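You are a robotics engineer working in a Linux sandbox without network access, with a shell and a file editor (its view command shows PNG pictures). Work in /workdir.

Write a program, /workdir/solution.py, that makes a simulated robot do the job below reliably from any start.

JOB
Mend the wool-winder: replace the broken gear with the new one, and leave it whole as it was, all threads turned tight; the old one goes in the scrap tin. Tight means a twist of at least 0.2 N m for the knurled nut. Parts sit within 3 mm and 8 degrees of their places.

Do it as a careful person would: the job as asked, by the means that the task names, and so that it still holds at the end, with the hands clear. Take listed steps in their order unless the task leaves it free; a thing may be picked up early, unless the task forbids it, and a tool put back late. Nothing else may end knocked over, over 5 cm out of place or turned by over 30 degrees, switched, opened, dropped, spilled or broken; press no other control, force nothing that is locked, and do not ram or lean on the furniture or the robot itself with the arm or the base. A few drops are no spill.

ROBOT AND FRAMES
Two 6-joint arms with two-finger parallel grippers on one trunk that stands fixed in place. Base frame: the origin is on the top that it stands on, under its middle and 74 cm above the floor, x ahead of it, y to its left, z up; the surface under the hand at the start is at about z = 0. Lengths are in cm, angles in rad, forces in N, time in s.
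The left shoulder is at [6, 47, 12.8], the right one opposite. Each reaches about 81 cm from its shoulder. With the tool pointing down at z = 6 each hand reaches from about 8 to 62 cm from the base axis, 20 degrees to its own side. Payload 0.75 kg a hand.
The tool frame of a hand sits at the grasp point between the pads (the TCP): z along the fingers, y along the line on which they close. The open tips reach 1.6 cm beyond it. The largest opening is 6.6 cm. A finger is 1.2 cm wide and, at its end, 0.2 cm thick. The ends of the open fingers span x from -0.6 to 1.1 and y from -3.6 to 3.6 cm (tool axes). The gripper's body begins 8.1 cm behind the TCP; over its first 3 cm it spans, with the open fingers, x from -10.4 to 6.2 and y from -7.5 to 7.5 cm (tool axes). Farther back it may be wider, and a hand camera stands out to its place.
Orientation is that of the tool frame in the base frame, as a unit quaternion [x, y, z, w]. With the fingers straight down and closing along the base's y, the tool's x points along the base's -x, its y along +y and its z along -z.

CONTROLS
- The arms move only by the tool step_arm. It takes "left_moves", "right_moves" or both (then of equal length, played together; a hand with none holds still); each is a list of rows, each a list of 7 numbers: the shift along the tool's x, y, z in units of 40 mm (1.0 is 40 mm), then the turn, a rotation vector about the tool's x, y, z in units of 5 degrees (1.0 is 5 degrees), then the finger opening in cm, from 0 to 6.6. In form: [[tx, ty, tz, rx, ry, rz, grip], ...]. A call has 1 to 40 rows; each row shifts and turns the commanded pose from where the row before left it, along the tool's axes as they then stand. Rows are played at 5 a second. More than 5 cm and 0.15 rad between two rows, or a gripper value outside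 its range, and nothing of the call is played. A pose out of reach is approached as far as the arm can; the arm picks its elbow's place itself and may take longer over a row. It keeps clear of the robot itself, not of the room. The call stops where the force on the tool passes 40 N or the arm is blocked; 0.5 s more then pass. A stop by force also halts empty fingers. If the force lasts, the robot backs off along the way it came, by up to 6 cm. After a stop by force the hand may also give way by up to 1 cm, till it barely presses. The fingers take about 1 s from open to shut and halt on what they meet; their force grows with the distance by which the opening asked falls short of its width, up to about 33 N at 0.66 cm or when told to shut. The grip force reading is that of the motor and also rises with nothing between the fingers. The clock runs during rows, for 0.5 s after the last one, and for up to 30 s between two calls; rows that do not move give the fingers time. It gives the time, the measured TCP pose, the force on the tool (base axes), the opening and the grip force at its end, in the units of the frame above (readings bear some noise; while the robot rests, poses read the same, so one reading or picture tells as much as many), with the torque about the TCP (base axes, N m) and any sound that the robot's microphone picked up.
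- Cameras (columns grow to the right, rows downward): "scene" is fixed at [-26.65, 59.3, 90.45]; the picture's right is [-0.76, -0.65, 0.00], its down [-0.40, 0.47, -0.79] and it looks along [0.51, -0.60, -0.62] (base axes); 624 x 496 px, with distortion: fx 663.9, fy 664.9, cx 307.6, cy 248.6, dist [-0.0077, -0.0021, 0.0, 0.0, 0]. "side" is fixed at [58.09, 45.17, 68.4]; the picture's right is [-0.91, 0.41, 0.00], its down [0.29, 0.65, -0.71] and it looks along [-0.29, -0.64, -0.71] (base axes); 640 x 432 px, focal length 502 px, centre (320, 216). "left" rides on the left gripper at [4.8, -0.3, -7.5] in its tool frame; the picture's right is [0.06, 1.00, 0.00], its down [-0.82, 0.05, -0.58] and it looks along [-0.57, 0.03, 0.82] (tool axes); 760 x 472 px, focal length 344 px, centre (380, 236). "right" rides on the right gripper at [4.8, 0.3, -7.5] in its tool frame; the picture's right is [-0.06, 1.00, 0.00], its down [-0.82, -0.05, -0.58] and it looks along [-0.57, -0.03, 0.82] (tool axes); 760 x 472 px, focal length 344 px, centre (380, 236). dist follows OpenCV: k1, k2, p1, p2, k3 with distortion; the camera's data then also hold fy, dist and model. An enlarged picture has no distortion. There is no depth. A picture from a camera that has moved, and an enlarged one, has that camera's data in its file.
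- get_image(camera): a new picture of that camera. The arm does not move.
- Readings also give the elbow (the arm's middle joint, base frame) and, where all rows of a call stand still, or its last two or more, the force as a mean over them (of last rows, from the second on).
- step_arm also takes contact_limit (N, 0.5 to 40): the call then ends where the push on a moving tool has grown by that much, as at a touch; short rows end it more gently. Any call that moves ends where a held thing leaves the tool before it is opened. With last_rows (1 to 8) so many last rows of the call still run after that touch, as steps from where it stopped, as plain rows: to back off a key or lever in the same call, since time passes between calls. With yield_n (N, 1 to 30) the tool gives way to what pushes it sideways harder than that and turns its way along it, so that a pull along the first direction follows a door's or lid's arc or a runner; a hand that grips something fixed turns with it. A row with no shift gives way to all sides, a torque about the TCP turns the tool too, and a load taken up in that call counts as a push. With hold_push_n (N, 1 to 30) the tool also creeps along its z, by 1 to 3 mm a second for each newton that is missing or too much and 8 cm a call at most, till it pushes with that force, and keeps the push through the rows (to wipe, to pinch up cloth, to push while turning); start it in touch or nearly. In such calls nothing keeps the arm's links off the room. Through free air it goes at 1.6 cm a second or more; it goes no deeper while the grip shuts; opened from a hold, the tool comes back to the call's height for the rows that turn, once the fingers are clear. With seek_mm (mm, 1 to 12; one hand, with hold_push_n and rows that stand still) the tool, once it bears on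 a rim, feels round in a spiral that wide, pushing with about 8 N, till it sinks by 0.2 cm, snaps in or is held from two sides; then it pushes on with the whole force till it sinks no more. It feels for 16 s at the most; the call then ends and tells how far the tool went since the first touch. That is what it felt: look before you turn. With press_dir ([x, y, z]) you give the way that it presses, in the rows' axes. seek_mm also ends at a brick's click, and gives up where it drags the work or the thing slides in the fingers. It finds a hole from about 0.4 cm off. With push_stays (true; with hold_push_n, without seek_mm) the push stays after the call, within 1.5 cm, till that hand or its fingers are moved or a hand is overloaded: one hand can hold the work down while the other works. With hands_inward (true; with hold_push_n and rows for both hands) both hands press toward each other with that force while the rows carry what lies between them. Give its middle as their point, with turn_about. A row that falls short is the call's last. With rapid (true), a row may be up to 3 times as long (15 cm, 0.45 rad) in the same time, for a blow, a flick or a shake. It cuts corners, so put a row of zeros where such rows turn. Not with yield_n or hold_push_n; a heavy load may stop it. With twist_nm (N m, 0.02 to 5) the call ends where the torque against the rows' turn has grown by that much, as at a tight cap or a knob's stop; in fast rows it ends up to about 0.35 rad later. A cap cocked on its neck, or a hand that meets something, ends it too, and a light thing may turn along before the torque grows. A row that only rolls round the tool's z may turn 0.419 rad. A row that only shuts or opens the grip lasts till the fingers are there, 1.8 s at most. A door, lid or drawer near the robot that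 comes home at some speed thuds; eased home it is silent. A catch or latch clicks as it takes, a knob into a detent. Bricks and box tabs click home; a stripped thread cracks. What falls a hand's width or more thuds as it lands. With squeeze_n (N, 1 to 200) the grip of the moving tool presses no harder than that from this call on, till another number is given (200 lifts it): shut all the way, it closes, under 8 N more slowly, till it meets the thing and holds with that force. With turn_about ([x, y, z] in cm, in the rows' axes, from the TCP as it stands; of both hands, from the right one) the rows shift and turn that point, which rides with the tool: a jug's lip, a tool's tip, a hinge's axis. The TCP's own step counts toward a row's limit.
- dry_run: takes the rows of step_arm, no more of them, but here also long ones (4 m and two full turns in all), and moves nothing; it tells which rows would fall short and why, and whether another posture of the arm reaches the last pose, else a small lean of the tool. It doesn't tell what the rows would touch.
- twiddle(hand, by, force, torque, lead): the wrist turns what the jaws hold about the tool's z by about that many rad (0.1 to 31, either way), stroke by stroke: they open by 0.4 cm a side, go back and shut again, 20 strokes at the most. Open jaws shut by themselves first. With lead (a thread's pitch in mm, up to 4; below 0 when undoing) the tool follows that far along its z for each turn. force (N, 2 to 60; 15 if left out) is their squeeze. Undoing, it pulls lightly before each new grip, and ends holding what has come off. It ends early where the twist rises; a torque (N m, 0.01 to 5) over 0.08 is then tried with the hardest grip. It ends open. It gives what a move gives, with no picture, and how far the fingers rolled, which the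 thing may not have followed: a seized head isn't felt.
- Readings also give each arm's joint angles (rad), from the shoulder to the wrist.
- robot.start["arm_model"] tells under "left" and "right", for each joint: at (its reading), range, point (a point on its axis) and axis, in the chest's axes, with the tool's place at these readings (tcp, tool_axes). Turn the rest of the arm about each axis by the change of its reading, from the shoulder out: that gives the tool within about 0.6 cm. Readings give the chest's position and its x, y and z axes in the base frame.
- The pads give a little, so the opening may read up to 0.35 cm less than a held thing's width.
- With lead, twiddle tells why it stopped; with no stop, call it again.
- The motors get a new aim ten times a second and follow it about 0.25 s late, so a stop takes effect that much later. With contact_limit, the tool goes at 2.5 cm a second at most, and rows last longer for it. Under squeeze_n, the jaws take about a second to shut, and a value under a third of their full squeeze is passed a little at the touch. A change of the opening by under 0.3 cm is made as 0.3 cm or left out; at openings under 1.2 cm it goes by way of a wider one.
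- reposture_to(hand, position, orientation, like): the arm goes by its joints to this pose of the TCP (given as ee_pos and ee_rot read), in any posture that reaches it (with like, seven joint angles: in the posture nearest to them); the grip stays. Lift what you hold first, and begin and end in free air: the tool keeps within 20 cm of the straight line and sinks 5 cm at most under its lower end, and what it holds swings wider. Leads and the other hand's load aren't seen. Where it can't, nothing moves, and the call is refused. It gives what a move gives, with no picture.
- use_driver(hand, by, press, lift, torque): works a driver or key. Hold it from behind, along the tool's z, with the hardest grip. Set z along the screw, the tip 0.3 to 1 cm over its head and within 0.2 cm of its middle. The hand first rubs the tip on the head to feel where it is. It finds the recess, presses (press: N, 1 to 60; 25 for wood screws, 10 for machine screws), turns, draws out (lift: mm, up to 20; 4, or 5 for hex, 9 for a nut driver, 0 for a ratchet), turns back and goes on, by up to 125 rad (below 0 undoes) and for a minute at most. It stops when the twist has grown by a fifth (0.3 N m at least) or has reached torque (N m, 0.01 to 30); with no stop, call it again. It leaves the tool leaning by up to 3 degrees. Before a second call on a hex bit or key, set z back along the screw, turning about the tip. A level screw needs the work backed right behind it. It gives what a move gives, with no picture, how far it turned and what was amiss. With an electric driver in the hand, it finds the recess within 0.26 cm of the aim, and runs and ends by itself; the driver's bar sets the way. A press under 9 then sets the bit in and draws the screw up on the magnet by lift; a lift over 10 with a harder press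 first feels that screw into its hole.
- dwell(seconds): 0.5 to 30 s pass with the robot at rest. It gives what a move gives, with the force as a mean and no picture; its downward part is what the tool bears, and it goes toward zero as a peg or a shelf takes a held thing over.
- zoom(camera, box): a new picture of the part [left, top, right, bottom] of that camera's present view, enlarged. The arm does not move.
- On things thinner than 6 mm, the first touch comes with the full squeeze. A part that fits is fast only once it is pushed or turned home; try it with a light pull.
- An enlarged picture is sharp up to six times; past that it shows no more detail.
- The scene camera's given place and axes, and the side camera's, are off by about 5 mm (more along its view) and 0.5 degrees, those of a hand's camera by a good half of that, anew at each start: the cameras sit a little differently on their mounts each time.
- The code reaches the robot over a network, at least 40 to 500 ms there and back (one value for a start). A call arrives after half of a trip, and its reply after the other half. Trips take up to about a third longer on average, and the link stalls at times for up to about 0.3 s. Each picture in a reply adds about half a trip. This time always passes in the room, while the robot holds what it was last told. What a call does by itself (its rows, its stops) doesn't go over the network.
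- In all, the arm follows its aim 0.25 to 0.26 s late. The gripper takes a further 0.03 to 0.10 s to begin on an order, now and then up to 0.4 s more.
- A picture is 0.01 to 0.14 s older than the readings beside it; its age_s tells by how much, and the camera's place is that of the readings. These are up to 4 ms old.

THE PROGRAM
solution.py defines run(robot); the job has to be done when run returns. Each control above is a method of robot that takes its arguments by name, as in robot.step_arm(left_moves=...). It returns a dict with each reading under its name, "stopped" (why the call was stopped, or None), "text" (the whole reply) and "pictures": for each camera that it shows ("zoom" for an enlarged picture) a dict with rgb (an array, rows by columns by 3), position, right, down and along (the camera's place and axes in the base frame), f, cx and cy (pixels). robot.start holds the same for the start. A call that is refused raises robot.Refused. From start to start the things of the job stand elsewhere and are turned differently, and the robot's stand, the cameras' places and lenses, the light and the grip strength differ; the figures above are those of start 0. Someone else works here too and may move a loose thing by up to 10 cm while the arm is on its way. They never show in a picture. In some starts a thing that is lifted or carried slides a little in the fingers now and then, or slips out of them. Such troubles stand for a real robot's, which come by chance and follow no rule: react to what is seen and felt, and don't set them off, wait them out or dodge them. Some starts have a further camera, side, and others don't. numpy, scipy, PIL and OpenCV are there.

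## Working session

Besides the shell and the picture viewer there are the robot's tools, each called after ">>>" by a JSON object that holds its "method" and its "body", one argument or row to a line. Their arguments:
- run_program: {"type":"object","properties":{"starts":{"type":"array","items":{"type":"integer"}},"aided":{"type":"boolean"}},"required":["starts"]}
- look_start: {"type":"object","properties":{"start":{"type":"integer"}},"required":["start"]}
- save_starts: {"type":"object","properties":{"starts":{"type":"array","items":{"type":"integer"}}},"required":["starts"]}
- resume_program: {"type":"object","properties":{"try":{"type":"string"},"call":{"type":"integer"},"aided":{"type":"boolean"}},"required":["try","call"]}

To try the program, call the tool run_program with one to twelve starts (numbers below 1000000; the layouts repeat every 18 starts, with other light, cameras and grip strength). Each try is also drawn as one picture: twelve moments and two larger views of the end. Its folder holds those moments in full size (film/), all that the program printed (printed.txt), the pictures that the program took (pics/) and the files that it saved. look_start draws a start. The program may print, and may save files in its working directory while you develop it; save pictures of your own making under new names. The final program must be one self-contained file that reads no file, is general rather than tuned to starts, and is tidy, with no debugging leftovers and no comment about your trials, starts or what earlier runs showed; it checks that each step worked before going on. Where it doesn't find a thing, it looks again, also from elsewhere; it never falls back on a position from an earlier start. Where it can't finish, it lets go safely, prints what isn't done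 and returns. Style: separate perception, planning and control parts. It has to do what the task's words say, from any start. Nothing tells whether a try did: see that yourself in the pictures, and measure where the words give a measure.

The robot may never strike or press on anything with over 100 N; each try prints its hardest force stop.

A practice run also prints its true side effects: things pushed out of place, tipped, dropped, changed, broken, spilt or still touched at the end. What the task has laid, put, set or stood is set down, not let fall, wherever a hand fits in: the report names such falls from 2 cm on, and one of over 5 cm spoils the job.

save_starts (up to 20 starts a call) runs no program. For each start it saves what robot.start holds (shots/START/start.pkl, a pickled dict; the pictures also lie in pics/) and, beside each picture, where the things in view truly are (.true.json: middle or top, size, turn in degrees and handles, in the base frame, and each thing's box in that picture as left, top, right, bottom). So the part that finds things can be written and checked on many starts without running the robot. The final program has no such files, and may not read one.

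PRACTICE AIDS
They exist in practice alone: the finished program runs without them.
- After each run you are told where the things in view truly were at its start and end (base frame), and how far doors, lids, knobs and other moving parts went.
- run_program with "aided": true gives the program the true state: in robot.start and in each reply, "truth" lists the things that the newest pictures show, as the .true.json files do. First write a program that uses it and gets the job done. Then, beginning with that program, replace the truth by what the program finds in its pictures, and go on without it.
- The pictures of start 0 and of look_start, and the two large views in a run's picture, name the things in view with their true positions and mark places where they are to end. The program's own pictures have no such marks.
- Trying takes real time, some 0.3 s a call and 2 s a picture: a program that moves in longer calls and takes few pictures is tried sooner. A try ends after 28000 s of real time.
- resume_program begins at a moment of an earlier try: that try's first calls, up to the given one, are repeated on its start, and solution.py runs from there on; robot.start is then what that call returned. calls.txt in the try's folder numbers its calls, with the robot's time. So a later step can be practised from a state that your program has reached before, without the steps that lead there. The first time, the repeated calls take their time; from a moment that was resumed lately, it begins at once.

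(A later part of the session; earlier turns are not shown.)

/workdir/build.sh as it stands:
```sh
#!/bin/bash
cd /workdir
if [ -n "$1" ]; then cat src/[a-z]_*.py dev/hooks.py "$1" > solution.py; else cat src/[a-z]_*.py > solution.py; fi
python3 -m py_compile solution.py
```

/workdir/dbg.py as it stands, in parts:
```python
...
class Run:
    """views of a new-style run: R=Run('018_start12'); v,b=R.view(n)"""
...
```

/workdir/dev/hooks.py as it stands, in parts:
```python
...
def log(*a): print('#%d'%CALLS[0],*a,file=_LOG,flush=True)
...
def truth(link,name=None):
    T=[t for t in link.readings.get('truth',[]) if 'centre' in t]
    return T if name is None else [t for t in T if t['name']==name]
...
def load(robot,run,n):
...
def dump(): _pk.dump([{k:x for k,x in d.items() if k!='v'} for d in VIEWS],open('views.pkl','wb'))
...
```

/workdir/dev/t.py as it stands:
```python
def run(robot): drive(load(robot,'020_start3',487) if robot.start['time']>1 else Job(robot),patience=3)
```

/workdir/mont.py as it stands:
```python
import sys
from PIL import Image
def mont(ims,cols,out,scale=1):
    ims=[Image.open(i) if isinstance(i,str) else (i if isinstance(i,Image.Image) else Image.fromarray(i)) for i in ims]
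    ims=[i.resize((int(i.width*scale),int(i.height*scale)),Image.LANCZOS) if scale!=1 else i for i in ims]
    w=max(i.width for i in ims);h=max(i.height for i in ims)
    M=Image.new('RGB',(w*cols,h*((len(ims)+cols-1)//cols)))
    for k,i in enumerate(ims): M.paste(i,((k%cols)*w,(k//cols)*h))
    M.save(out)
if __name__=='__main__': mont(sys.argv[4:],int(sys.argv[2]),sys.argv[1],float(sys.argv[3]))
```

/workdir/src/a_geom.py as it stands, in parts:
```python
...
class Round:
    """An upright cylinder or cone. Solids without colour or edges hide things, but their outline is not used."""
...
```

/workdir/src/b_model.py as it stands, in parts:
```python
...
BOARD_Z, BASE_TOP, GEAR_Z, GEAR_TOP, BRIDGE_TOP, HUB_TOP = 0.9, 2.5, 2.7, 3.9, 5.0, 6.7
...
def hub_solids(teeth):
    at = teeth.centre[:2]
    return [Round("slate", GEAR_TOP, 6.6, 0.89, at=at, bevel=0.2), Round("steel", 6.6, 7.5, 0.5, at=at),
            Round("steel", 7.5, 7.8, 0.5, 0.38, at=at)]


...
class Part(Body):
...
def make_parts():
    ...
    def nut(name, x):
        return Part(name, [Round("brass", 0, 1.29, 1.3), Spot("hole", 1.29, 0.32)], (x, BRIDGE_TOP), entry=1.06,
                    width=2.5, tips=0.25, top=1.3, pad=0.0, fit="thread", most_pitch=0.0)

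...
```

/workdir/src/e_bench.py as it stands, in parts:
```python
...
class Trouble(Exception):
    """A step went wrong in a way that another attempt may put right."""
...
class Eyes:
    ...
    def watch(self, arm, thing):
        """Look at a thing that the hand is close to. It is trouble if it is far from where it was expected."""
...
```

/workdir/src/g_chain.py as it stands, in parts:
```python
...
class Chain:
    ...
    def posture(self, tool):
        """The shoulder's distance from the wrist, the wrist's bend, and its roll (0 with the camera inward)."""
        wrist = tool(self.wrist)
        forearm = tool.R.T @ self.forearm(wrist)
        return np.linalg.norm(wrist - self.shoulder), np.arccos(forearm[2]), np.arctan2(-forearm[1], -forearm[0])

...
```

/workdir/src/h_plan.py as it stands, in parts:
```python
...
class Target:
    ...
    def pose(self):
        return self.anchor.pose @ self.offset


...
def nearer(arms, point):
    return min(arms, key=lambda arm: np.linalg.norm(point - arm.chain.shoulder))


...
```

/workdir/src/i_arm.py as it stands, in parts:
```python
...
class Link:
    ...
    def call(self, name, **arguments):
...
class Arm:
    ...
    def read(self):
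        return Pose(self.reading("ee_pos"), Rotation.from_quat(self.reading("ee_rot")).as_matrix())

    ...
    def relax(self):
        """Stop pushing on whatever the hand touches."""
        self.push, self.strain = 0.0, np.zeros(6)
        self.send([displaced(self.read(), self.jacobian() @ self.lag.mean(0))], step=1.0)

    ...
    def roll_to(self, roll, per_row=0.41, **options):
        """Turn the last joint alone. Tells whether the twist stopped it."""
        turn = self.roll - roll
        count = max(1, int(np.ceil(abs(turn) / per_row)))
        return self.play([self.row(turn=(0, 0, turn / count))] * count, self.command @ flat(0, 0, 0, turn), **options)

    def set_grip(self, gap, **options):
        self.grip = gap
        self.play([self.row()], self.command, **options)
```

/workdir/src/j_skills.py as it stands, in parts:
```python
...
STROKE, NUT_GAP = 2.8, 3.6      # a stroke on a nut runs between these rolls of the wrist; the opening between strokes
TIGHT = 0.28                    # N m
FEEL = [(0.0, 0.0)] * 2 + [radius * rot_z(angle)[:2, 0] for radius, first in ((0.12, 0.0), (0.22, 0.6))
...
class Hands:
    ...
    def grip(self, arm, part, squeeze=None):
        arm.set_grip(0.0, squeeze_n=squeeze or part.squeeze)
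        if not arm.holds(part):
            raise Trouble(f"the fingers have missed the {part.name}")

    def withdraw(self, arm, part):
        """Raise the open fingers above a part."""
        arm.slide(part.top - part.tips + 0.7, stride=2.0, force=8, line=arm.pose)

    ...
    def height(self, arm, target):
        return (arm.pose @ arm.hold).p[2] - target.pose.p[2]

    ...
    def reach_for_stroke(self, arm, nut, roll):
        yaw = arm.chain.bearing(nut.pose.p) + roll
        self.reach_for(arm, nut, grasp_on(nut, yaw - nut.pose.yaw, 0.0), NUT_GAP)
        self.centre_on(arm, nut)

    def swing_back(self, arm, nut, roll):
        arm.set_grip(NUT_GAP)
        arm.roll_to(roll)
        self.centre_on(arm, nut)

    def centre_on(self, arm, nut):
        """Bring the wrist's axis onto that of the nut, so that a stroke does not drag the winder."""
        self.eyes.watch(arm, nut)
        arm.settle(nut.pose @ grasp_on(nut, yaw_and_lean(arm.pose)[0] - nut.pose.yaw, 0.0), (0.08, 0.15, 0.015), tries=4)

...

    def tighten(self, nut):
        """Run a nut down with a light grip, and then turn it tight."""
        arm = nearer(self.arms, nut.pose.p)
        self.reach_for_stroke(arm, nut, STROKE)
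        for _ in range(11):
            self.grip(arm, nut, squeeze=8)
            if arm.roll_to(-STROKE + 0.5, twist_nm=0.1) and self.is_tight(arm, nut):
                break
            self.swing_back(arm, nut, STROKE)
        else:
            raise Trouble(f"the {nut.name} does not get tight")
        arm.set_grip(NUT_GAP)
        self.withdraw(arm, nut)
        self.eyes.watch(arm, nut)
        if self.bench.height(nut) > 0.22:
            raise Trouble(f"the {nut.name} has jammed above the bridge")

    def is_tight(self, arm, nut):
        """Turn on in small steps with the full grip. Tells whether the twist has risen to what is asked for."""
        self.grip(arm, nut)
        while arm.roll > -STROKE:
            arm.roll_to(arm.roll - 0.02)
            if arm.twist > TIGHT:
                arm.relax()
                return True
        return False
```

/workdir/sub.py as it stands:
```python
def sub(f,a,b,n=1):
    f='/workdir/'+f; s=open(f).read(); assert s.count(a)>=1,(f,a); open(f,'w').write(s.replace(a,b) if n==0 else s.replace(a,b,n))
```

View /workdir/v/a.png

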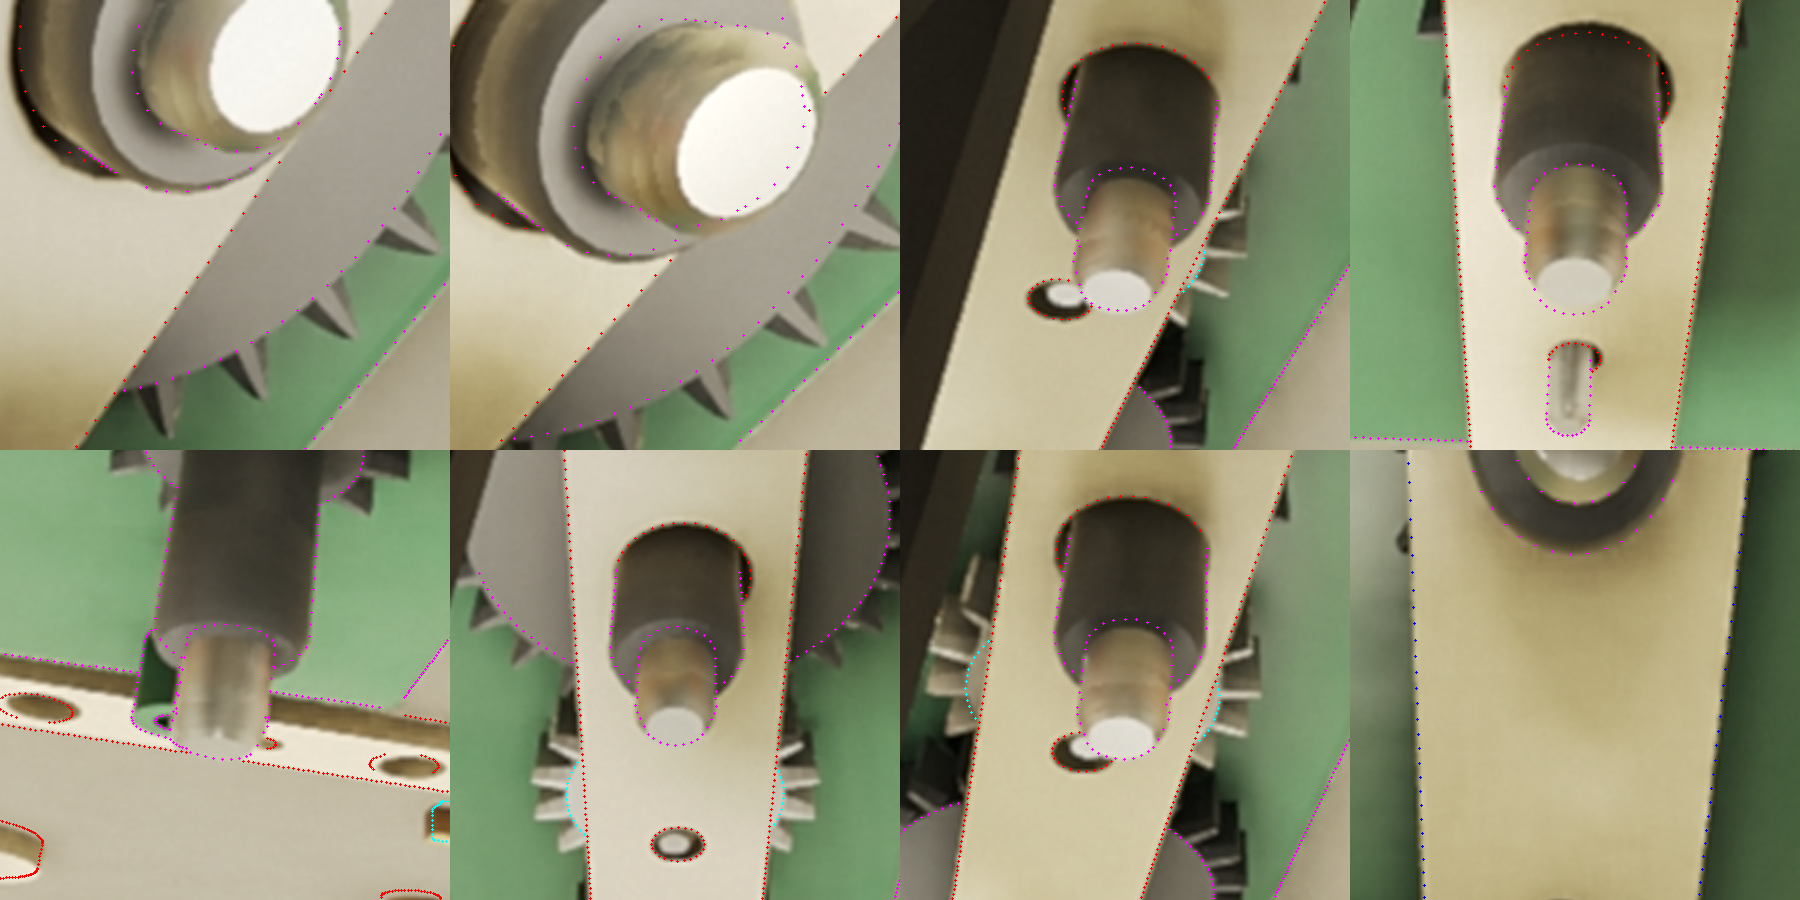

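```bash
cd /workdir && cat > ed.py <<'E'
exec(open('/workdir/sub.py').read())
sub('src/b_model.py','''    return [Round("slate", GEAR_TOP, 6.6, 0.89, at=at, bevel=0.2), Round("steel", 6.6, 7.5, 0.5, at=at),''',
'''    return [Round("slate", GEAR_TOP, HUB_TOP, 0.89, at=at, bevel=0.25), Round("steel", HUB_TOP, 7.5, 0.5, at=at),''')
sub('src/b_model.py','pad=0.0, fit="thread"','pad=0.08, fit="thread"')
s=open('src/j_skills.py').read()
a=s.index('    def tighten(self'); 
s=s[:a]+'''    def tighten(self, nut):
        """Run a nut down, slowly towards the end, and then turn it tight."""
        arm = nearer(self.arms, nut.pose.p)
        self.reach_for_stroke(arm, nut, STROKE)
        for _ in range(14):
            self.grip(arm, nut, squeeze=20)
            per_row = 0.41 if self.bench.height(nut) > 0.3 else 0.14
            if arm.roll_to(-STROKE + 0.3, per_row, twist_nm=0.08) and self.turn_tight(arm, nut):
                break
            self.swing_back(arm, nut, STROKE)
        else:
            raise Trouble(f"the {nut.name} does not get tight")
        arm.set_grip(NUT_GAP)
        self.withdraw(arm, nut)
        self.eyes.watch(arm, nut)
        if self.bench.height(nut) > 0.25:
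            raise Trouble(f"the {nut.name} has jammed above the bridge")

    def turn_tight(self, arm, nut):
        """Turn on in small steps with the full grip. Tells whether the twist has risen to what is asked for."""
        self.grip(arm, nut)
        for _ in range(14):
            if arm.twist > TIGHT:
                break
            arm.roll_to(arm.roll - 0.018)
        tight = arm.twist > TIGHT
        arm.relax()
        return tight


'''
s=s.replace('TIGHT = 0.28 ','TIGHT = 0.32 ')
open('src/j_skills.py','w').write(s)
E
python3 ed.py; echo "def run(robot): drive(load(robot,'022_start3',683) if robot.start['time']>1 else Job(robot),patience=3)" > dev/t.py && ./build.sh dev/t.py
cat > lg.sh <<'E'
#!/bin/bash
# lg.sh run from to : compact log
awk -v a=$2 -v b=$3 '{n=substr($1,2)+0} $1 ~ /^#/ && n>=a && n<=b' /workdir/runs/$1*/log.txt | sed -E 's/(fix . \[[^]]*\]) \[[^]]*\] \[[^]]*\] \[[^]]*\]/\1/; s/ +/ /g; s/\[ /[/g; s/the commanded pose is now the measured one//' | cut -c1-${4:-170}
E
chmod +x lg.sh
```

```text
(no output)
```

>>> {"method": "resume_program", "body": {
  "try": "022_start3",
  "call": 683,
  "aided": true
}}

```text
start 3: the program ran to its end; ended at 1211 s after 313 calls; force stops 1, the hardest at 40 N; side effects: none; picture: runs/023_start3/film.png
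truly, at the start (base frame, cm): winder base middle [26.2, 18.7, 3.5], turned -85.0 degrees; large gear middle [25.6, 25.7, 5.3], turned -85.0 degrees; small gear middle [26.4, 15.5, 5.3], turned -85.0 degrees; new gear middle [31.6, -12.0, 1.5], turned -142.0 degrees; bridge plate middle [26.2, 18.6, 4.6], turned -85.0 degrees; yarn guide middle [27.2, 6.4, 7.3], turned -85.0 degrees; winding cone middle [26.4, 15.5, 11.2], turned -85.0 degrees; knurled nut middle [25.2, 30.6, 5.6], turned -85.0 degrees; knurled nut middle [26.9, 10.6, 5.6], turned -85.0 degrees; push-on crank middle [25.4, 27.7, 8.5], turned -85.0 degrees; push-on turntable middle [26.4, 15.5, 8.7], turned -85.0 degrees; broken gear middle [26.2, 19.7, 3.3], turned -74.0 degrees; scrap tin top [41.3, 23.3, 1.3], turned -89.0 degrees; salon towel middle [29.1, -52.4, 3.1], its own corners [[24.0, -41.5, 0.3], [31.6, -53.4, 0.3], [25.6, -62.9, 0.3], [33.1, -44.4, 1.2]], 18% lying open; scrap tin middle [41.3, 23.3, 2.3], turned -89.0 degrees; small t-shirt middle [31.1, 53.9, 3.2], its own corners (two of the hem, then the upper outer ends) [[23.2, 53.5, 0.1], [30.4, 54.3, 0.1], [36.0, 44.1, 0.1], [25.6, 61.6, 0.1]], the middle of its top edge [39.5, 51.7, 0.5], 20% lying open
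truly, at the end (base frame, cm): winder base middle [33.1, 28.3, 5.0], turned -128.0 degrees; large gear middle [37.0, 34.3, 6.6], turned -172.0 degrees; small gear middle [30.6, 26.2, 6.6], turned 133.0 degrees; new gear middle [33.8, 29.1, 4.8], turned -135.0 degrees; bridge plate middle [32.8, 28.5, 6.0], turned -128.0 degrees; yarn guide middle [24.5, 19.8, 8.6], turned -140.0 degrees; winding cone middle [37.7, 13.0, 4.4], turned -45.0 degrees; knurled nut middle [40.0, 38.2, 7.0], turned -99.0 degrees; knurled nut middle [27.5, 22.4, 7.0], turned -117.0 degrees; push-on crank middle [38.1, 35.3, 10.2], turned -171.0 degrees; push-on turntable middle [23.1, -18.7, 2.9], turned -179.0 degrees; broken gear middle [42.6, 22.0, 1.9], turned -28.0 degrees; scrap tin top [42.4, 22.1, 1.3], turned -96.0 degrees; salon towel middle [29.1, -52.4, 3.1], its own corners [[24.0, -41.5, 0.3], [31.6, -53.4, 0.3], [25.6, -62.9, 0.3], [33.1, -44.4, 1.2]], 18% lying open; scrap tin middle [42.4, 22.1, 2.3], turned -96.0 degrees; winder board middle [41.1, 0.7, 1.7], turned -89.0 degrees
Trouble: stopped in row 1 (left hand): the force on the tool passed its limit at 40 N (the readings are from after the stop); the commanded pose is now the measured one.
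Trouble: the hand does not come to rest where it should.
Trouble: stopped in row 13 (left hand): the held thing left the tool; the commanded pose is now the measured one.
Trouble: a thing is nowhere to be seen.
ended at [('crank', 'seat')] KeyboardInterrupt()
calls 996 recoveries 4
```

```bash
cd /workdir && ./lg.sh 023 683 830 150 | grep -v "on_seat\|settle\|fix l\|grip 3.6\|roll 2.[78]" | head -60; echo; ./lg.sh 023 830 1000 200 | grep -v "load \[" | head -150
```

```text
#683 STEP ("crank's nut", 'tight')
#683 tighten
#684 travel l [25.12 31.12 10.53] top 11.6 miss [0.52 -0.3 0.33] t 788.9
#692 slide l -1.64 True 2 moved [0.08 0.03 -1.59] push 0 F [-0.4 -1.6 6. ] gap 3.51
#695 grip 0.0 2.5 17.5 [3.8 -0.7 1.6]
#696 roll -2.51 False lag -0.012 twist -0.01 [-0.7 -0.1 -0.6] 2.5 17.1
#700 grip 0.0 2.5 18.8 [-0.3 1.6 0.4]
#701 roll -2.50 False lag 0.001 twist 0.05 [1.4 0.9 0.1] 2.5 18.9
#706 grip 0.0 2.46 18.1 [0.5 0.5 3.2]
#707 roll -2.50 False lag 0.001 twist -0.02 [-1.9 0.4 1.3] 2.46 17.6
#711 grip 0.0 2.5 17.2 [-1. 0.6 0.5]
#712 roll -2.50 False lag -0.003 twist 0.04 [-1.9 1.2 0.6] 2.5 18.0
#716 grip 0.0 2.46 17.4 [-2. 0.8 1.1]
#717 roll -2.50 False lag -0.004 twist -0.01 [-1.5 0.5 -0.5] 2.46 17.6
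#721 grip 0.0 2.5 19.1 [-1. 0.6 1.2]
#722 roll -2.50 False lag -0.002 twist -0.01 [-1.3 0.1 0.4] 2.5 19.7
#726 grip 0.0 2.5 18.1 [-3.7 3.2 0.4]
#727 roll -2.50 False lag -0.003 twist 0.01 [-3.6 2.8 0.1] 2.5 18.4
#733 grip 0.0 2.5 18.2 [1.9 0.4 0.9]
#734 !! step_arm {'twist_nm': 0.08} | stopped in row 7 (left hand): the torque grew by the amount asked;  | 
#734 roll 1.97 True lag 0.000 twist -0.15 [-0.7 0.6 -0.5] 2.5 17.8
#735 grip 0.0 2.46 31.7 [-1.1 1.4 0. ]
#736 roll 1.98 False lag 0.028 twist 0.10 [-1.7 0.1 -0.9] 2.46 31.5
#737 roll 1.97 False lag 0.030 twist 0.17 [0.6 0. -0.2] 2.46 32.1
#738 roll 1.95 False lag 0.030 twist 0.19 [-1. 1.5 -0.1] 2.46 32.2
#739 roll 1.93 False lag 0.028 twist 0.23 [-1.6 2.3 0.4] 2.46 32.2
#740 roll 1.91 False lag 0.027 twist 0.27 [-3.1 2.1 0.3] 2.46 32.3
#741 roll 1.90 False lag 0.033 twist 0.23 [-3.3 3.1 -0.1] 2.46 31.9
#742 roll 1.88 False lag 0.029 twist 0.26 [-3. 1.7 0.3] 2.46 31.8
#743 roll 1.86 False lag 0.036 twist 0.25 [-1.2 0.3 -0.6] 2.46 32.1
#744 roll 1.84 False lag 0.030 twist 0.24 [0.1 0. -0.4] 2.46 32.3
#745 roll 1.82 False lag 0.032 twist 0.27 [-0.6 1.1 -0.1] 2.46 31.6
#746 roll 1.80 False lag 0.028 twist 0.27 [-0.6 0.4 0.4] 2.46 31.8
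#747 roll 1.79 False lag 0.032 twist 0.24 [0.3 0.5 -0.9] 2.46 31.8
#748 roll 1.77 False lag 0.033 twist 0.29 [-0.5 0.5 -0.3] 2.46 31.1
#749 roll 1.76 False lag 0.036 twist 0.32 [-0.9 0.5 0.3] 2.46 31.7
#752 slide l 1.75 True 1 moved [-0.12 0.11 2.03] push 0 F [0.1 -1. -8.4] gap 3.55
#753 == checkpoint ("crank's nut", 'tight') time 888.7 cpu 4
#753 STEP ("guide's nut", 'tight')
#753 tighten
#754 travel l [26.8 11.1 10.5] top 11.0 miss [0.31 0.4 0.55] t 891.5
#765 slide l -1.61 True 2 moved [0.14 0.14 -1.64] push 0 F [-0.4 2.6 2.5] gap 3.55
#770 grip 0.0 2.5 17.5 [-0.1 -1.6 -0.2]
#771 roll -2.48 False lag 0.021 twist 0.01 [0.6 -2.2 -0.3] 2.5 17.5
#777 grip 0.0 2.46 19.5 [3.5 -6.6 1.2]
#778 roll -2.48 False lag 0.024 twist 0.03 [0.6 -1.4 -0.3] 2.46 18.4
#782 grip 0.0 2.46 19.8 [1.8 -2.7 0.2]
#783 roll -2.47 False lag 0.028 twist -0.01 [-0.9 0.9 -1.3] 2.46 19.0
#791 grip 0.0 2.5 18.5 [3.3 -6.1 -0.1]
#792 roll -2.48 False lag 0.022 twist 0.08 [-0.1 -0.9 -0.2] 2.5 18.0
#797 grip 0.0 2.46 18.5 [0.8 -0.2 0.3]
#798 roll -2.47 False lag 0.029 twist -0.00 [-0.3 1.1 -3.6] 2.46 18.3
#803 grip 0.0 2.5 20.0 [-1.2 3.4 2.9]
#804 roll -2.48 False lag 0.018 twist 0.02 [-0.7 2.8 0.7] 2.5 19.5
#808 grip 0.0 2.5 18.2 [-1.3 2.2 2.3]
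#809 roll -2.48 False lag 0.022 twist 0.01 [-1.1 2.1 -0.7] 2.5 18.1
#813 grip 0.0 2.5 17.4 [-2.9 6. -0.7]
#814 !! step_arm {'twist_nm': 0.08} | stopped in row 8 (left hand): the torque grew by the amount asked;  | 
#814 roll 1.88 True lag 0.000 twist -0.11 [0. 1. -1.4] 2.46 18.9
#815 grip 0.0 2.46 32.5 [-0.8 1.5 -1. ]

#830 travel r [42.19 -18.56 13.09] top 23.5 miss [-0.23 -0.26 0.47] t 1018.3
#831 locate guide True [0.99/74] [42.11 -18.52 1.18] est-true [-0.19 -0.6 -0.1 ] true_in_W [39.03 13.38 5.6 ] yaw -64/-63 tilt 0/0
#833 settle 2 [0.01 -0.06 -0.01] 0.2deg
#834 locate guide True [1.00/77] [42.09 -18.59 1.23] est-true [-0.11 -0.63 -0.05] true_in_W [39.03 13.38 5.6 ] yaw -64/-63 tilt 1/0
#835 settle 1 [0.02 -0.01 0.08] 0.4deg
#836 locate guide True [1.00/77] [42.1 -18.58 1.26] est-true [-0.11 -0.62 -0.02] true_in_W [39.03 13.38 5.6 ] yaw -64/-63 tilt 1/0
#842 slide r -1.99 True 6 moved [0.05 0.04 -2.06] push 4 F [2.6 1. 4.6] gap 3.51
#843 grip 0.0 1.64 32.7 [0.6 -0.6 3.7]
#846 slide r 2.72 True 3 moved [0.2 0.15 2.76] push 0 F [-1.3 -1.3 -5.8] gap 1.64
#847 put guide seat
#848 travel r [27.15 6.98 15.86] top 15.9 miss [0.09 -0.18 0.06] t 1034.9
#849 fix r [0.98/614 0.96/368 0.98/238] est-true [0.06 0.04 0.14] true_in_W [12.58 0.55 11.4 ] yaw -16/-15 tilt 1/2 
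#852 settle 3 [0.02 0.01 -0.12] 0.3deg
#853 fix r [0.97/642 0.93/350 0.99/280] est-true [-0.05 -0.01 0.03] true_in_W [12.23 -0.03 9.6 ] yaw -14/-14 tilt 0/1 
#859 settle 6 [-0.08 0.02 -0.03] 0.6deg
#860 fix r [0.95/628 0.92/359 0.97/266] est-true [0.01 0.03 0.03] true_in_W [12.23 -0.03 9.5 ] yaw -15/-14 tilt 0/1 
#861 slide r -0.74 True 1 moved [-0.05 0.01 -0.71] push 0 F [4.3 10.4 1.5] gap 1.64
#862 fix r [0.92/627 0.90/365 0.96/265] est-true [0.01 -0.01 0.07] true_in_W [12.23 -0.03 8.8 ] yaw -15/-14 tilt 0/1 
#872 slide r -2.36 False 10 moved [-0.01 -0.01 -1.49] push 4 F [4.7 11.6 10.9] gap 1.64
#873 fix r [0.89/595 0.85/345 0.95/252] est-true [-0.02 -0.03 0.07] true_in_W [12.33 -0.03 7.3 ] yaw -16/-14 tilt 1/1 
#873 release
#875 grip 2.95 2.96 0.0 [5.7 13.1 2.2]
#876 slide r 2.20 True 1 moved [0.11 0.27 2.88] push 0 F [-5.6 -13.7 -6.7] gap 2.96
#877 fix r [0.94/856 0.93/525 0.96/329] 
#877 on_seat guide True [0.92/71] h 0.08 est-true [0.08 0. 0.08] true_in_W [12.23 -0.03 7.3 ] yaw -16/-14 tilt 0/0
#877 == checkpoint ('guide', 'seat') time 1059.5 cpu 9
#877 STEP ('crank', 'seat')
#877 take crank from board left pitch 0 -> seat [25.56 26.18 6.7 ]
#878 travel r [30. -40. 23.] top 23.0 miss [0.37 0.36 0.22] t 1064.2
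#879 travel l [36.05 33.44 6.13] top 22.8 miss [-0.87 0.23 0.71] t 1066.4
#880 locate crank True [0.82/102] [36. 33.69 0.92] est-true [-0.17 -0.02 -0. ] true_in_W [-13.45 13.06 2.7 ] yaw -93/-93 tilt 1/0
#883 settle 3 [0.07 -0. 0.01] 0.7deg
#884 locate crank True [0.75/93 0.75/114 0.44/66 0.11/14 0.55/56 0.55/56 0.75/114] [36. 33.7 1.05] est-true [-0.18 -0.02 0.13] true_in_W [-13.45 13.06 2.7 ] yaw -93/-93 tilt 1/0
#886 slide l -2.21 True 2 moved [-0.53 0.33 -2.27] push 0 F [1.2 -0.5 4.7] gap 4.33
#887 grip 0.0 2.42 32.5 [0.7 1. 3.8]
#889 slide l 1.63 True 2 moved [0.07 -0.1 1.59] push 0 F [-8.3 4.7 -0.2] gap 2.42
#890 put crank seat
#891 travel l [25.43 25.86 12.04] top 12.0 miss [-0.16 -0.02 0.23] t 1080.8
#892 fix l [0.94/235 0.92/151 0.98/84] est-true [0.04 -0.07 0.05] true_in_W [-9.14 -0.21 12.1 ] yaw 1/2 tilt 1/3 
#895 settle 3 [0.1 0.09 -0.04] 0.5deg
#896 fix l [0.92/202 0.89/131 0.96/65] est-true [-0. -0.1 0.08] true_in_W [-9.03 -0.02 9.9 ] yaw 1/1 tilt 1/2 
#902 settle 6 [0.08 0.01 -0.05] 1.1deg
#903 fix l [0.91/200 0.87/132 0.94/67] est-true [0.03 -0.12 0.06] true_in_W [-9.13 -0.01 9.9 ] yaw 0/1 tilt 1/2 
#905 slide l -0.78 True 2 moved [0.12 -0.1 -0.68] push 0 F [-2.5 2.6 4.7] gap 2.42
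#906 fix l [0.93/190 0.88/123 0.94/62] est-true [0.05 -0.09 0.02] true_in_W [-9.02 0.08 9.3 ] yaw 1/1 tilt 2/2 
#911 push l -5.5 [0. -0. -0.01] [-3.4 3. 17.1]
#912 push l -9.5 [0. -0.01 0. ] [-1.2 1.7 17.6]
#913 !! step_arm {} | None | heard: snap
#913 push l -13.5 [-0.02 0.01 -0.01] [0. 0.4 23.1]
#914 push l -17.5 [-0.02 0.04 -0.1 ] [-2.1 1.7 25.8]
#915 push l -21.5 [0. -0.01 -0.01] [-2.2 3.1 31. ]
#916 !! step_arm {} | stopped in row 1 (left hand): the force on the tool passed its limit at 40 N (the readings are from after the stop);  | 
#916 TROUBLE in nudge stopped in row 1 (left hand): the force on the tool passed its limit at 40 N (the readings are from after the stop);  []
#916 RECOVER () {'set_down': False}
#922 push l 5.5 [0.07 -0. 0.05] [-3.9 0.5 -19.7]
#923 push l 8.0 [0.01 0. 0.02] [-0.8 -1.5 -18.2]
#923 slide l 2.00 False 6 moved [0.2 0.03 0.9 ] push 8 F [-0.8 -1.5 -18.2] gap 2.42
#923 put crank seat
#924 travel l [25.4 25.87 12. ] top 12.0 miss [-0.15 0.12 -1.02] t 1109.4
#925 fix l [0.19/47 0.19/46 0.20/49 0.35/83 0.80/175 0.30/102 0.28/73] est-true [-0.55 -0.01 -2.22] true_in_W [-8.52 -0.02 11.1 ] yaw -1/-1 tilt 2/5 BASE TILT 6
#931 settle 6 [-0.23 -0.21 0.43] 0.8deg
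#932 fix l [0.28/61 0.38/82 0.60/135 0.78/175 0.74/105 0.89/74] est-true [-0.58 -0.05 -2.87] true_in_W [-8.32 -0.02 11.8 ] yaw -0/0 tilt 4/8 BASE TILT 7
#935 settle 3 [-0. 0.04 -0.06] 0.6deg
#936 fix l [0.28/66 0.35/86 0.34/82 0.64/158 0.60/181 0.66/179 0.64/177] est-true [-1.11 -0.01 -4.24] true_in_W [-8.12 -0.04 12.9 ] yaw -1/0 tilt 8/10 BASE TILT 11
#942 settle 6 [-0.05 -0.03 -0. ] 0.5deg
#943 fix l [0.29/82 0.44/125 0.55/154 0.63/175 0.57/207 0.61/209 0.89/251] est-true [-1.76 0.04 -5.97] true_in_W [-7.43 -0.1 14.5 ] yaw 1/1 tilt 2/15 BASE TILT 15
#946 settle 3 [0.04 0. -0.05] 0.4deg
#947 fix l [0.31/89 0.33/95 0.39/110 0.70/197 0.61/101 0.83/95] est-true [-1.89 -0.05 -6.67] true_in_W [-7.03 -0.13 16. ] yaw 1/0 tilt 9/18 BASE TILT 19
#953 settle 6 [-0.02 -0.12 0.08] 0.5deg
#954 fix l [0.48/156 0.46/150 0.37/122 0.60/195 0.58/243 0.25/116 0.95/322] est-true [-2.29 0.12 -8.63] true_in_W [-7.11 -0.13 16.4 ] yaw -0/1 tilt 17/16 base [25.99 18.91] -86.9 BASE TILT 20
#956 settle 2 [0.08 -0.14 0.07] 1.1deg
#956 TROUBLE in line_up the hand does not come to rest where it should []
#956 RECOVER () {'set_down': True}
#960 slide l 2.00 True 3 moved [-0.11 -0.01 2.05] push 0 F [-0.3 0.4 -24.8] gap 2.38
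#960 put crank board
#961 !! step_arm {} | stopped in row 13 (left hand): the held thing left the tool;  | 
#961 TROUBLE in travel stopped in row 13 (left hand): the held thing left the tool;  []
#961 RECOVER () {'set_down': False}
#963 travel l [37.75 33.07 11.52] top 11.5 miss [-0.26 0.81 0.04] t 1156.8
#963 hunt
#964 travel l [34.47 34.61 13. ] top 13.0 miss [0.12 0.53 -0.39] t 1158.4
#965 locate crank False [0.07/9 0.19/26 0.33/49 0.16/22 0.15/21 0.37/55 0.14/22] [35.62 34.11 0.9 ] est-true [-5.95 12.85 -7.5 ] true_in_W [-8.59 -0.42 10.2 ] yaw -94/-43 tilt 0/19
#966 travel l [38.84 32.15 13. ] top 13.0 miss [-0.31 0.92 0.13] t 1161.0
#967 locate crank False [0.10/13 0.31/34 0.22/26 0.17/25 0.67/34 0.59/29 0.17/10] [39.97 31.64 0.9 ] est-true [-3.24 17.07 -7.5 ] true_in_W [-8.59 -0.42 10.2 ] yaw -94/-43 tilt 0/19
#968 travel l [28.92 32.24 13. ] top 13.1 miss [0.45 0.53 -0.21] t 1164.0
#969 locate crank False [0.19/18 0.26/39 0.39/59 0.24/36 0.19/29 0.13/19 0.29/43] [29.97 31.57 0.9 ] est-true [-3.71 7.08 -7.5 ] true_in_W [-8.59 -0.42 10.2 ] yaw -94/-43 tilt 0/19
#970 travel l [18.17 32.45 13. ] top 13.0 miss [0.64 0.45 0.15] t 1167.0
#971 locate crank False [0.08/6 0.08/9 0.05/5 0.06/7 0.08/8 0.10/10] [18.98 31.49 0.9 ] est-true [-4.22 -3.91 -7.51] true_in_W [-8.59 -0.42 10.2 ] yaw -94/-43 tilt 0/19
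#972 travel l [39.15 17.47 13. ] top 13.1 miss [0.03 0.37 0.31] t 1170.9
#973 locate crank False [0.16/20 0.09/10 0.05/6 0.08/8 0.05/6 0.07/7] [40.08 16.64 0.9 ] est-true [11.74 16.37 -7.5 ] true_in_W [-8.59 -0.42 10.2 ] yaw -94/-43 tilt 0/19
#974 travel l [29.31 17.55 13. ] top 13.3 miss [0.68 0.1 -0.5 ] t 1173.8
#975 locate crank False [0.12/11 0.10/9 0.19/17 0.15/14 0.07/8 0.14/14] [30.08 16.57 0.9 ] est-true [11.27 6.38 -7.5 ] true_in_W [-8.59 -0.42 10.2 ] yaw -94/-43 tilt 0/19
#976 travel l [18.59 17.64 13. ] top 13.0 miss [0.73 -0.02 -0.17] t 1176.6
#977 locate crank False [0.01/1 0.06/5 0.06/5 0.18/14 0.08/6 0.22/17] [19.08 16.49 0.9 ] est-true [10.76 -4.61 -7.5 ] true_in_W [-8.59 -0.42 10.2 ] yaw -94/-43 tilt 0/19
#978 travel l [39.44 2.64 13. ] top 15.6 miss [0.15 -0.3 0.4 ] t 1180.8
#979 locate crank False [0.03/4 0.04/4 0.10/15 0.06/9 0.07/11 0.05/8] [40.19 1.64 0.9 ] est-true [26.73 15.66 -7.49] true_in_W [-8.59 -0.42 10.2 ] yaw -94/-43 tilt 0/19
#980 travel l [29.6 2.67 13. ] top 13.4 miss [0.98 -0.57 -0.01] t 1183.5
#981 locate crank False [0.03/4 0.04/6 0.09/12 0.10/14 0.16/10 0.18/10] [30.19 1.57 0.9 ] est-true [26.26 5.68 -7.49] true_in_W [-8.59 -0.42 10.2 ] yaw -94/-43 tilt 0/19
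#982 travel l [18.84 2.69 13. ] top 14.8 miss [0.64 -0.64 -1. ] t 1186.8
#983 locate crank False [0.00/0 0.07/9 0.05/7 0.07/7 0.09/10 0.06/8] [19.19 1.49 0.9 ] est-true [25.74 -5.31 -7.49] true_in_W [-8.59 -0.42 10.2 ] yaw -94/-43 tilt 0/19
#984 travel l [30. 40. 23.] top 23.0 miss [0.17 0.56 -0.46] t 1192.8
#985 travel r [39.4 -14.24 13. ] top 23.2 miss [-0.02 -0.37 0.5 ] t 1195.6
#986 locate crank False [0.06/7 0.10/10 0.12/9 0.09/9 0.09/9 0.18/10] [40.29 -13.36 0.9 ] est-true [41.71 14.96 -7.48] true_in_W [-8.59 -0.42 10.2 ] yaw -94/-43 tilt 0/19
#987 travel r [29.56 -14.44 13. ] top 13.5 miss [0.28 -0.03 -0.48] t 1198.4
#988 locate crank False [0.00/0 0.01/1 0.01/1 0.01/1 0.02/3 0.01/1] [30.29 -13.43 0.9 ] est-true [41.24 4.98 -7.48] true_in_W [-8.59 -0.42 10.2 ] yaw -94/-43 tilt 0/19
#989 travel r [18.83 -14.67 13. ] top 13.0 miss [0.25 0.07 -0.27] t 1201.2
#990 locate crank False [0.00/0 0.09/9 0.02/3 0.06/7 0.01/2 0.02/2] [19.29 -13.51 0.9 ] est-true [40.73 -6.01 -7.49] true_in_W [-8.59 -0.42 10.2 ] yaw -94/-43 tilt 0/19
#991 travel r [39.3 -28.96 13. ] top 13.0 miss [-0.27 0. 0.48] t 1205.0
#992 locate crank False [0.00/0 0.10/8 0.09/4 0.07/8 0.08/5 0.09/4] [40.4 -28.36 0.9 ] est-true [56.69 14.26 -7.48] true_in_W [-8.59 -0.42 10.2 ] yaw -94/-43 tilt 0/19
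#993 travel r [29.41 -29.19 13. ] top 13.5 miss [0.2 0.02 0.16] t 1207.8
#994 locate crank False [0.00/0 0.03/4 0.04/5 0.04/5 0.04/5 0.04/5] [30.4 -28.43 0.9 ] est-true [56.23 4.27 -7.48] true_in_W [-8.59 -0.42 10.2 ] yaw -94/-43 tilt 0/19
#995 travel r [18.67 -29.52 13. ] top 13.2 miss [0.3 0.18 0.35] t 1210.6
#996 locate crank False [0.00/0 0.07/8 0.06/5 0.08/5 0.10/6 0.06/3] [19.4 -28.51 0.9 ] est-true [55.71 -6.71 -7.48] true_in_W [-8.59 -0.42 10.2 ] yaw -94/-43 tilt 0/19
#996 TROUBLE in hunt a thing is nowhere to be seen []
#996 RECOVER () {'set_down': True}
#996 Traceback (most recent call last):
```

```bash
cd /workdir && ./lg.sh 023 813 829 120 | grep -v "fix\|on_seat"; python3 -c "
from dbg import *
for run in ('023_start3','022_start3'):
  R=Run(run)
  for n,d in R.D.items():
    if (run[2]=='3' and (725<n<760 or 805<n<830)) or (run[2]=='2' and 735<n<785):
        T=d['truth']; print(run,n,[(t['name'][:7],t['centre'],t['yaw']) for t in T if t['name'] in ('winder base','knurled nut')])
print([t for t in T if t['name']=='knurled nut'])
"; grep -n -i -B1 -A6 "twiddle" runs/015_start12/*.txt runs/016_start12/*.txt 2>/dev/null | grep -v calls.txt | cut -c1-330 | head -20
```

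```text
#813 grip 0.0 2.5 17.4 [-2.9 6. -0.7]
#814 !! step_arm {'twist_nm': 0.08} | stopped in row 8 (left hand): the torque grew by the amount asked;  | 
#814 roll 1.88 True lag 0.000 twist -0.11 [0. 1. -1.4] 2.46 18.9
#815 grip 0.0 2.46 32.5 [-0.8 1.5 -1. ]
#816 roll 1.89 False lag 0.022 twist 0.10 [-1.6 1.2 -1.4] 2.46 32.5
#817 roll 1.87 False lag 0.022 twist 0.13 [-2.5 3.3 -2.1] 2.46 32.7
#818 roll 1.86 False lag 0.030 twist 0.10 [-2.3 3.7 -1.4] 2.46 32.4
#819 roll 1.84 False lag 0.028 twist 0.16 [-2.1 3.5 -1.6] 2.46 32.0
#820 roll 1.83 False lag 0.033 twist 0.20 [0.4 -1. -0.7] 2.46 32.3
#821 roll 1.80 False lag 0.027 twist 0.17 [-1. 3.1 -2.1] 2.46 32.2
#822 roll 1.80 False lag 0.041 twist 0.25 [-2.8 4.3 -4.1] 2.46 32.3
#823 roll 1.78 False lag 0.037 twist 0.27 [-3.5 4.1 -3.9] 2.46 31.9
#824 roll 1.76 False lag 0.043 twist 0.34 [-3.2 4.6 -3.9] 2.46 32.6
#826 grip 3.6 3.63 0.1 [6.1 -9.6 -0.1]
#827 slide l 1.75 True 1 moved [-0.09 0.03 2.11] push 0 F [0. 1.1 -6.6] gap 3.63
#828 == checkpoint ("guide's nut", 'tight') time 1009.6 cpu 7
#828 STEP ('guide', 'seat')
#828 take guide from holder right pitch 11 -> seat [27.17 6.83 2.99]
#829 travel l [30. 40. 23.] top 23.0 miss [-0.59 -0.02 -0.23] t 1015.2
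023_start3 730 [('winder ', [26.2, 18.7, 3.5], -85.0), ('knurled', [25.2, 30.6, 5.7], -7.0), ('knurled', [26.8, 10.6, 6.2], -75.0)]
023_start3 753 [('winder ', [26.2, 18.7, 3.5], -85.0), ('knurled', [25.2, 30.6, 5.6], -55.0), ('knurled', [26.8, 10.6, 6.2], -75.0)]
023_start3 755 [('winder ', [26.2, 18.7, 3.5], -85.0), ('knurled', [25.2, 30.6, 5.6], -55.0), ('knurled', [26.8, 10.6, 6.2], -75.0)]
023_start3 807 [('winder ', [26.0, 18.7, 3.5], -86.0), ('knurled', [25.1, 30.7, 5.6], -55.0), ('knurled', [26.6, 10.6, 5.7], -80.0)]
023_start3 812 [('winder ', [26.0, 18.7, 3.5], -86.0), ('knurled', [25.2, 30.6, 5.6], -55.0), ('knurled', [26.6, 10.6, 5.7], -24.0)]
023_start3 828 [('winder ', [26.0, 18.7, 3.5], -86.0), ('knurled', [25.2, 30.6, 5.6], -55.0), ('knurled', [26.6, 10.6, 5.6], -74.0)]
022_start3 739 [('winder ', [26.2, 18.7, 3.5], -85.0), ('knurled', [25.2, 30.6, 5.7], 81.0), ('knurled', [26.9, 10.6, 6.2], -75.0)]
022_start3 747 [('winder ', [26.2, 18.7, 3.5], -85.0), ('knurled', [25.3, 30.6, 5.6], -53.0), ('knurled', [26.9, 10.6, 6.2], -76.0)]
022_start3 757 [('winder ', [27.2, 18.3, 3.5], -89.0), ('knurled', [26.9, 30.3, 5.6], -58.0), ('knurled', [27.3, 10.2, 6.2], -79.0)]
022_start3 761 [('winder ', [27.2, 18.3, 3.5], -89.0), ('knurled', [26.9, 30.3, 5.6], -58.0), ('knurled', [27.3, 10.2, 6.2], -79.0)]
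022_start3 763 [('winder ', [27.2, 18.3, 3.5], -89.0), ('knurled', [26.9, 30.3, 5.6], -58.0), ('knurled', [27.3, 10.2, 6.2], -79.0)]
022_start3 766 [('winder ', [27.2, 18.3, 3.5], -89.0), ('knurled', [26.9, 30.3, 5.6], -58.0), ('knurled', [27.3, 10.2, 6.2], -79.0)]
022_start3 771 [('winder ', [27.2, 18.3, 3.5], -89.0), ('knurled', [26.9, 30.3, 5.6], -61.0), ('knurled', [27.3, 10.2, 6.2], -79.0)]
022_start3 782 [('winder ', [27.2, 18.3, 3.5], -89.0), ('knurled', [26.9, 30.3, 5.6], -61.0), ('knurled', [27.3, 10.2, 6.2], -79.0)]
022_start3 784 [('winder ', [27.2, 18.3, 3.5], -89.0), ('knurled', [26.9, 30.3, 5.6], -61.0), ('knurled', [27.3, 10.2, 6.2], -79.0)]
[{'name': 'knurled nut', 'centre': [26.9, 30.3, 5.6], 'size': [2.6, 2.6, 1.3], 'yaw': -61.0, 'tilt': 0, 'foot_top_z': [5.0, 6.3]}, {'name': 'knurled nut', 'centre': [27.3, 10.2, 6.2], 'size': [2.6, 2.6, 1.3], 'yaw': -79.0, 'tilt': 0, 'foot_top_z': [5.6, 6.9]}]
--
runs/016_start12/printed.txt-1-   #186 shut l p [28.89  8.79  6.84] lean [0.42 0.23] cmd-read [-0.61 -0.12 -0.8 ] F [-0.5  3.8  0.2] T [0.22, 0.08, -0.02] gap 2.48 32.8
runs/016_start12/printed.txt:2:   #188 twiddle {'hand': 'left', 'by': -3.14, 'force': 30, 'lead': -1.25} | the arm has no room for the strokes | fingers rolled: -2.147 / strokes: 6 / stopped: the arm has no room for the strokes
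runs/016_start12/printed.txt:3:   #188 twiddled l p [28.84  8.84  6.81] lean [-0.16  0.98] cmd-read [-0.56 -0.17 -0.77] F [-0.4 -5.7  3.6] T [0.52, -0.2, -0.08] gap 2.48 33.8
runs/016_start12/printed.txt-4-   TRUE winder base [30.0, -3.2, 3.5] y-84.0 t0; knurled nut [28.8, 8.7, 5.7] y25.0 t0; knurled nut [30.8, -11.3, 5.6] y-84.0 t0
runs/016_start12/printed.txt-5-   zero rows moved [0. 0. 0. 0. 0. 0.]
runs/016_start12/printed.txt-6-   #192 lifted l p [28.86  9.14  6.99] lean [0.65 1.42] cmd-read [-0.02 -0.3   1.02] F [ -5.4   5.3 -12.6] T [-0.11, -0.38, 0.02] gap 2.48 32.5
runs/016_start12/printed.txt-7-   TRUE winder base [30.0, -2.9, 3.6] y-84.0 t1; knurled nut [28.9, 9.0, 5.9] y26.0 t1; knurled nut [30.8, -11.0, 5.7] y-84.0 t1
runs/016_start12/printed.txt-8-== checkpoint 194 
```

```bash
cd /workdir && cat > dev/e4.py <<'E'
def run(robot):
    job=load(robot,'023_start3',753); H=job.hands; arm=job.arms[0]; nut=job.bench.parts["crank's nut"]
    def yaw(tag):
        H.eyes.watch(arm,nut); log('YAW',tag,[(t['name'][:4],t['centre'],t['yaw']) for t in truth(H.link) if t['name'] in('winder base','knurled nut')])
    def steps(n,d,tag):
        out=[]
        for _ in range(n): arm.roll_to(arm.roll+d); out.append('%.3f:%.2f'%(arm.chain.posture(arm.read())[2],arm.twist))
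        log('STEPS',tag,' '.join(out))
    try:
        H.reach_for_stroke(arm,nut,1.0); yaw('start')
        steps(8,-.018,'free tighten'); steps(8,.018,'free loosen')
        H.grip(arm,nut); steps(16,.018,'break'); arm.relax(); arm.set_grip(NUT_GAP); yaw('loosened'); H.centre_on(arm,nut)
        r=H.link.call('twiddle',hand='left',by=1.2,force=30,torque=0.3); log('TW',r['text'].replace('\n',' / ')[-900:])
        arm.command=arm.read(); arm.set_grip(NUT_GAP); yaw('twiddled'); H.centre_on(arm,nut)
        H.grip(arm,nut); steps(16,.018,'break2'); arm.relax(); arm.set_grip(NUT_GAP); yaw('loosened'); H.centre_on(arm,nut)
        H.grip(arm,nut); steps(10,-.05,'tight fast'); arm.relax(); arm.set_grip(NUT_GAP); yaw('tightened'); H.centre_on(arm,nut)
        H.grip(arm,nut); steps(16,.018,'break3'); arm.relax(); arm.set_grip(NUT_GAP); yaw('loosened')
    except Exception: log(_tb.format_exc())
    dump()
E
./build.sh dev/e4.py
```

```text
(no output)
```

>>> {"method": "resume_program", "body": {
  "try": "023_start3",
  "call": 753,
  "aided": true
}}

```text
start 3: the program ran to its end; ended at 1009 s after 111 calls; force stops 0; side effects: none; picture: runs/024_start3/film.png
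truly, at the start (base frame, cm): winder base middle [26.2, 18.7, 3.5], turned -85.0 degrees; large gear middle [25.6, 25.7, 5.3], turned -85.0 degrees; small gear middle [26.4, 15.5, 5.3], turned -85.0 degrees; new gear middle [31.6, -12.0, 1.5], turned -142.0 degrees; bridge plate middle [26.2, 18.6, 4.6], turned -85.0 degrees; yarn guide middle [27.2, 6.4, 7.3], turned -85.0 degrees; winding cone middle [26.4, 15.5, 11.2], turned -85.0 degrees; knurled nut middle [25.2, 30.6, 5.6], turned -85.0 degrees; knurled nut middle [26.9, 10.6, 5.6], turned -85.0 degrees; push-on crank middle [25.4, 27.7, 8.5], turned -85.0 degrees; push-on turntable middle [26.4, 15.5, 8.7], turned -85.0 degrees; broken gear middle [26.2, 19.7, 3.3], turned -74.0 degrees; scrap tin top [41.3, 23.3, 1.3], turned -89.0 degrees; salon towel middle [29.1, -52.4, 3.1], its own corners [[24.0, -41.5, 0.3], [31.6, -53.4, 0.3], [25.6, -62.9, 0.3], [33.1, -44.4, 1.2]], 18% lying open; scrap tin middle [41.3, 23.3, 2.3], turned -89.0 degrees; small t-shirt middle [31.1, 53.9, 3.2], its own corners (two of the hem, then the upper outer ends) [[23.2, 53.5, 0.1], [30.4, 54.3, 0.1], [36.0, 44.1, 0.1], [25.6, 61.6, 0.1]], the middle of its top edge [39.5, 51.7, 0.5], 20% lying open
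truly, at the end (base frame, cm): winder base middle [26.2, 18.6, 3.5], turned -85.0 degrees; large gear middle [25.6, 25.7, 5.3], turned -85.0 degrees; small gear middle [26.5, 15.4, 5.3], turned -85.0 degrees; new gear middle [26.2, 19.6, 3.3], turned -163.0 degrees; bridge plate middle [26.3, 18.6, 4.6], turned -85.0 degrees; yarn guide middle [42.3, -19.2, 5.6], turned -149.0 degrees; winding cone middle [37.7, 13.0, 4.4], turned -45.0 degrees; knurled nut middle [25.2, 30.5, 5.7], turned -46.0 degrees; knurled nut middle [26.9, 10.5, 6.2], turned -75.0 degrees; push-on crank middle [38.0, 33.1, 2.7], turned -179.0 degrees; push-on turntable middle [23.1, -18.7, 2.9], turned -179.0 degrees; broken gear middle [41.6, 23.1, 1.9], turned -22.0 degrees; scrap tin top [41.4, 23.2, 1.3], turned -89.0 degrees; scrap tin middle [41.4, 23.2, 2.3], turned -89.0 degrees; salon towel middle [29.1, -52.4, 3.1], its own corners [[24.0, -41.5, 0.3], [31.6, -53.4, 0.3], [25.6, -62.9, 0.3], [33.1, -44.4, 1.2]], 18% lying open; small t-shirt middle [31.1, 53.9, 3.2], its own corners (two of the hem, then the upper outer ends) [[23.2, 53.5, 0.1], [30.4, 54.3, 0.1], [36.0, 44.1, 0.1], [25.6, 61.6, 0.1]], the middle of its top edge [39.5, 51.7, 0.5], 20% lying open
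```

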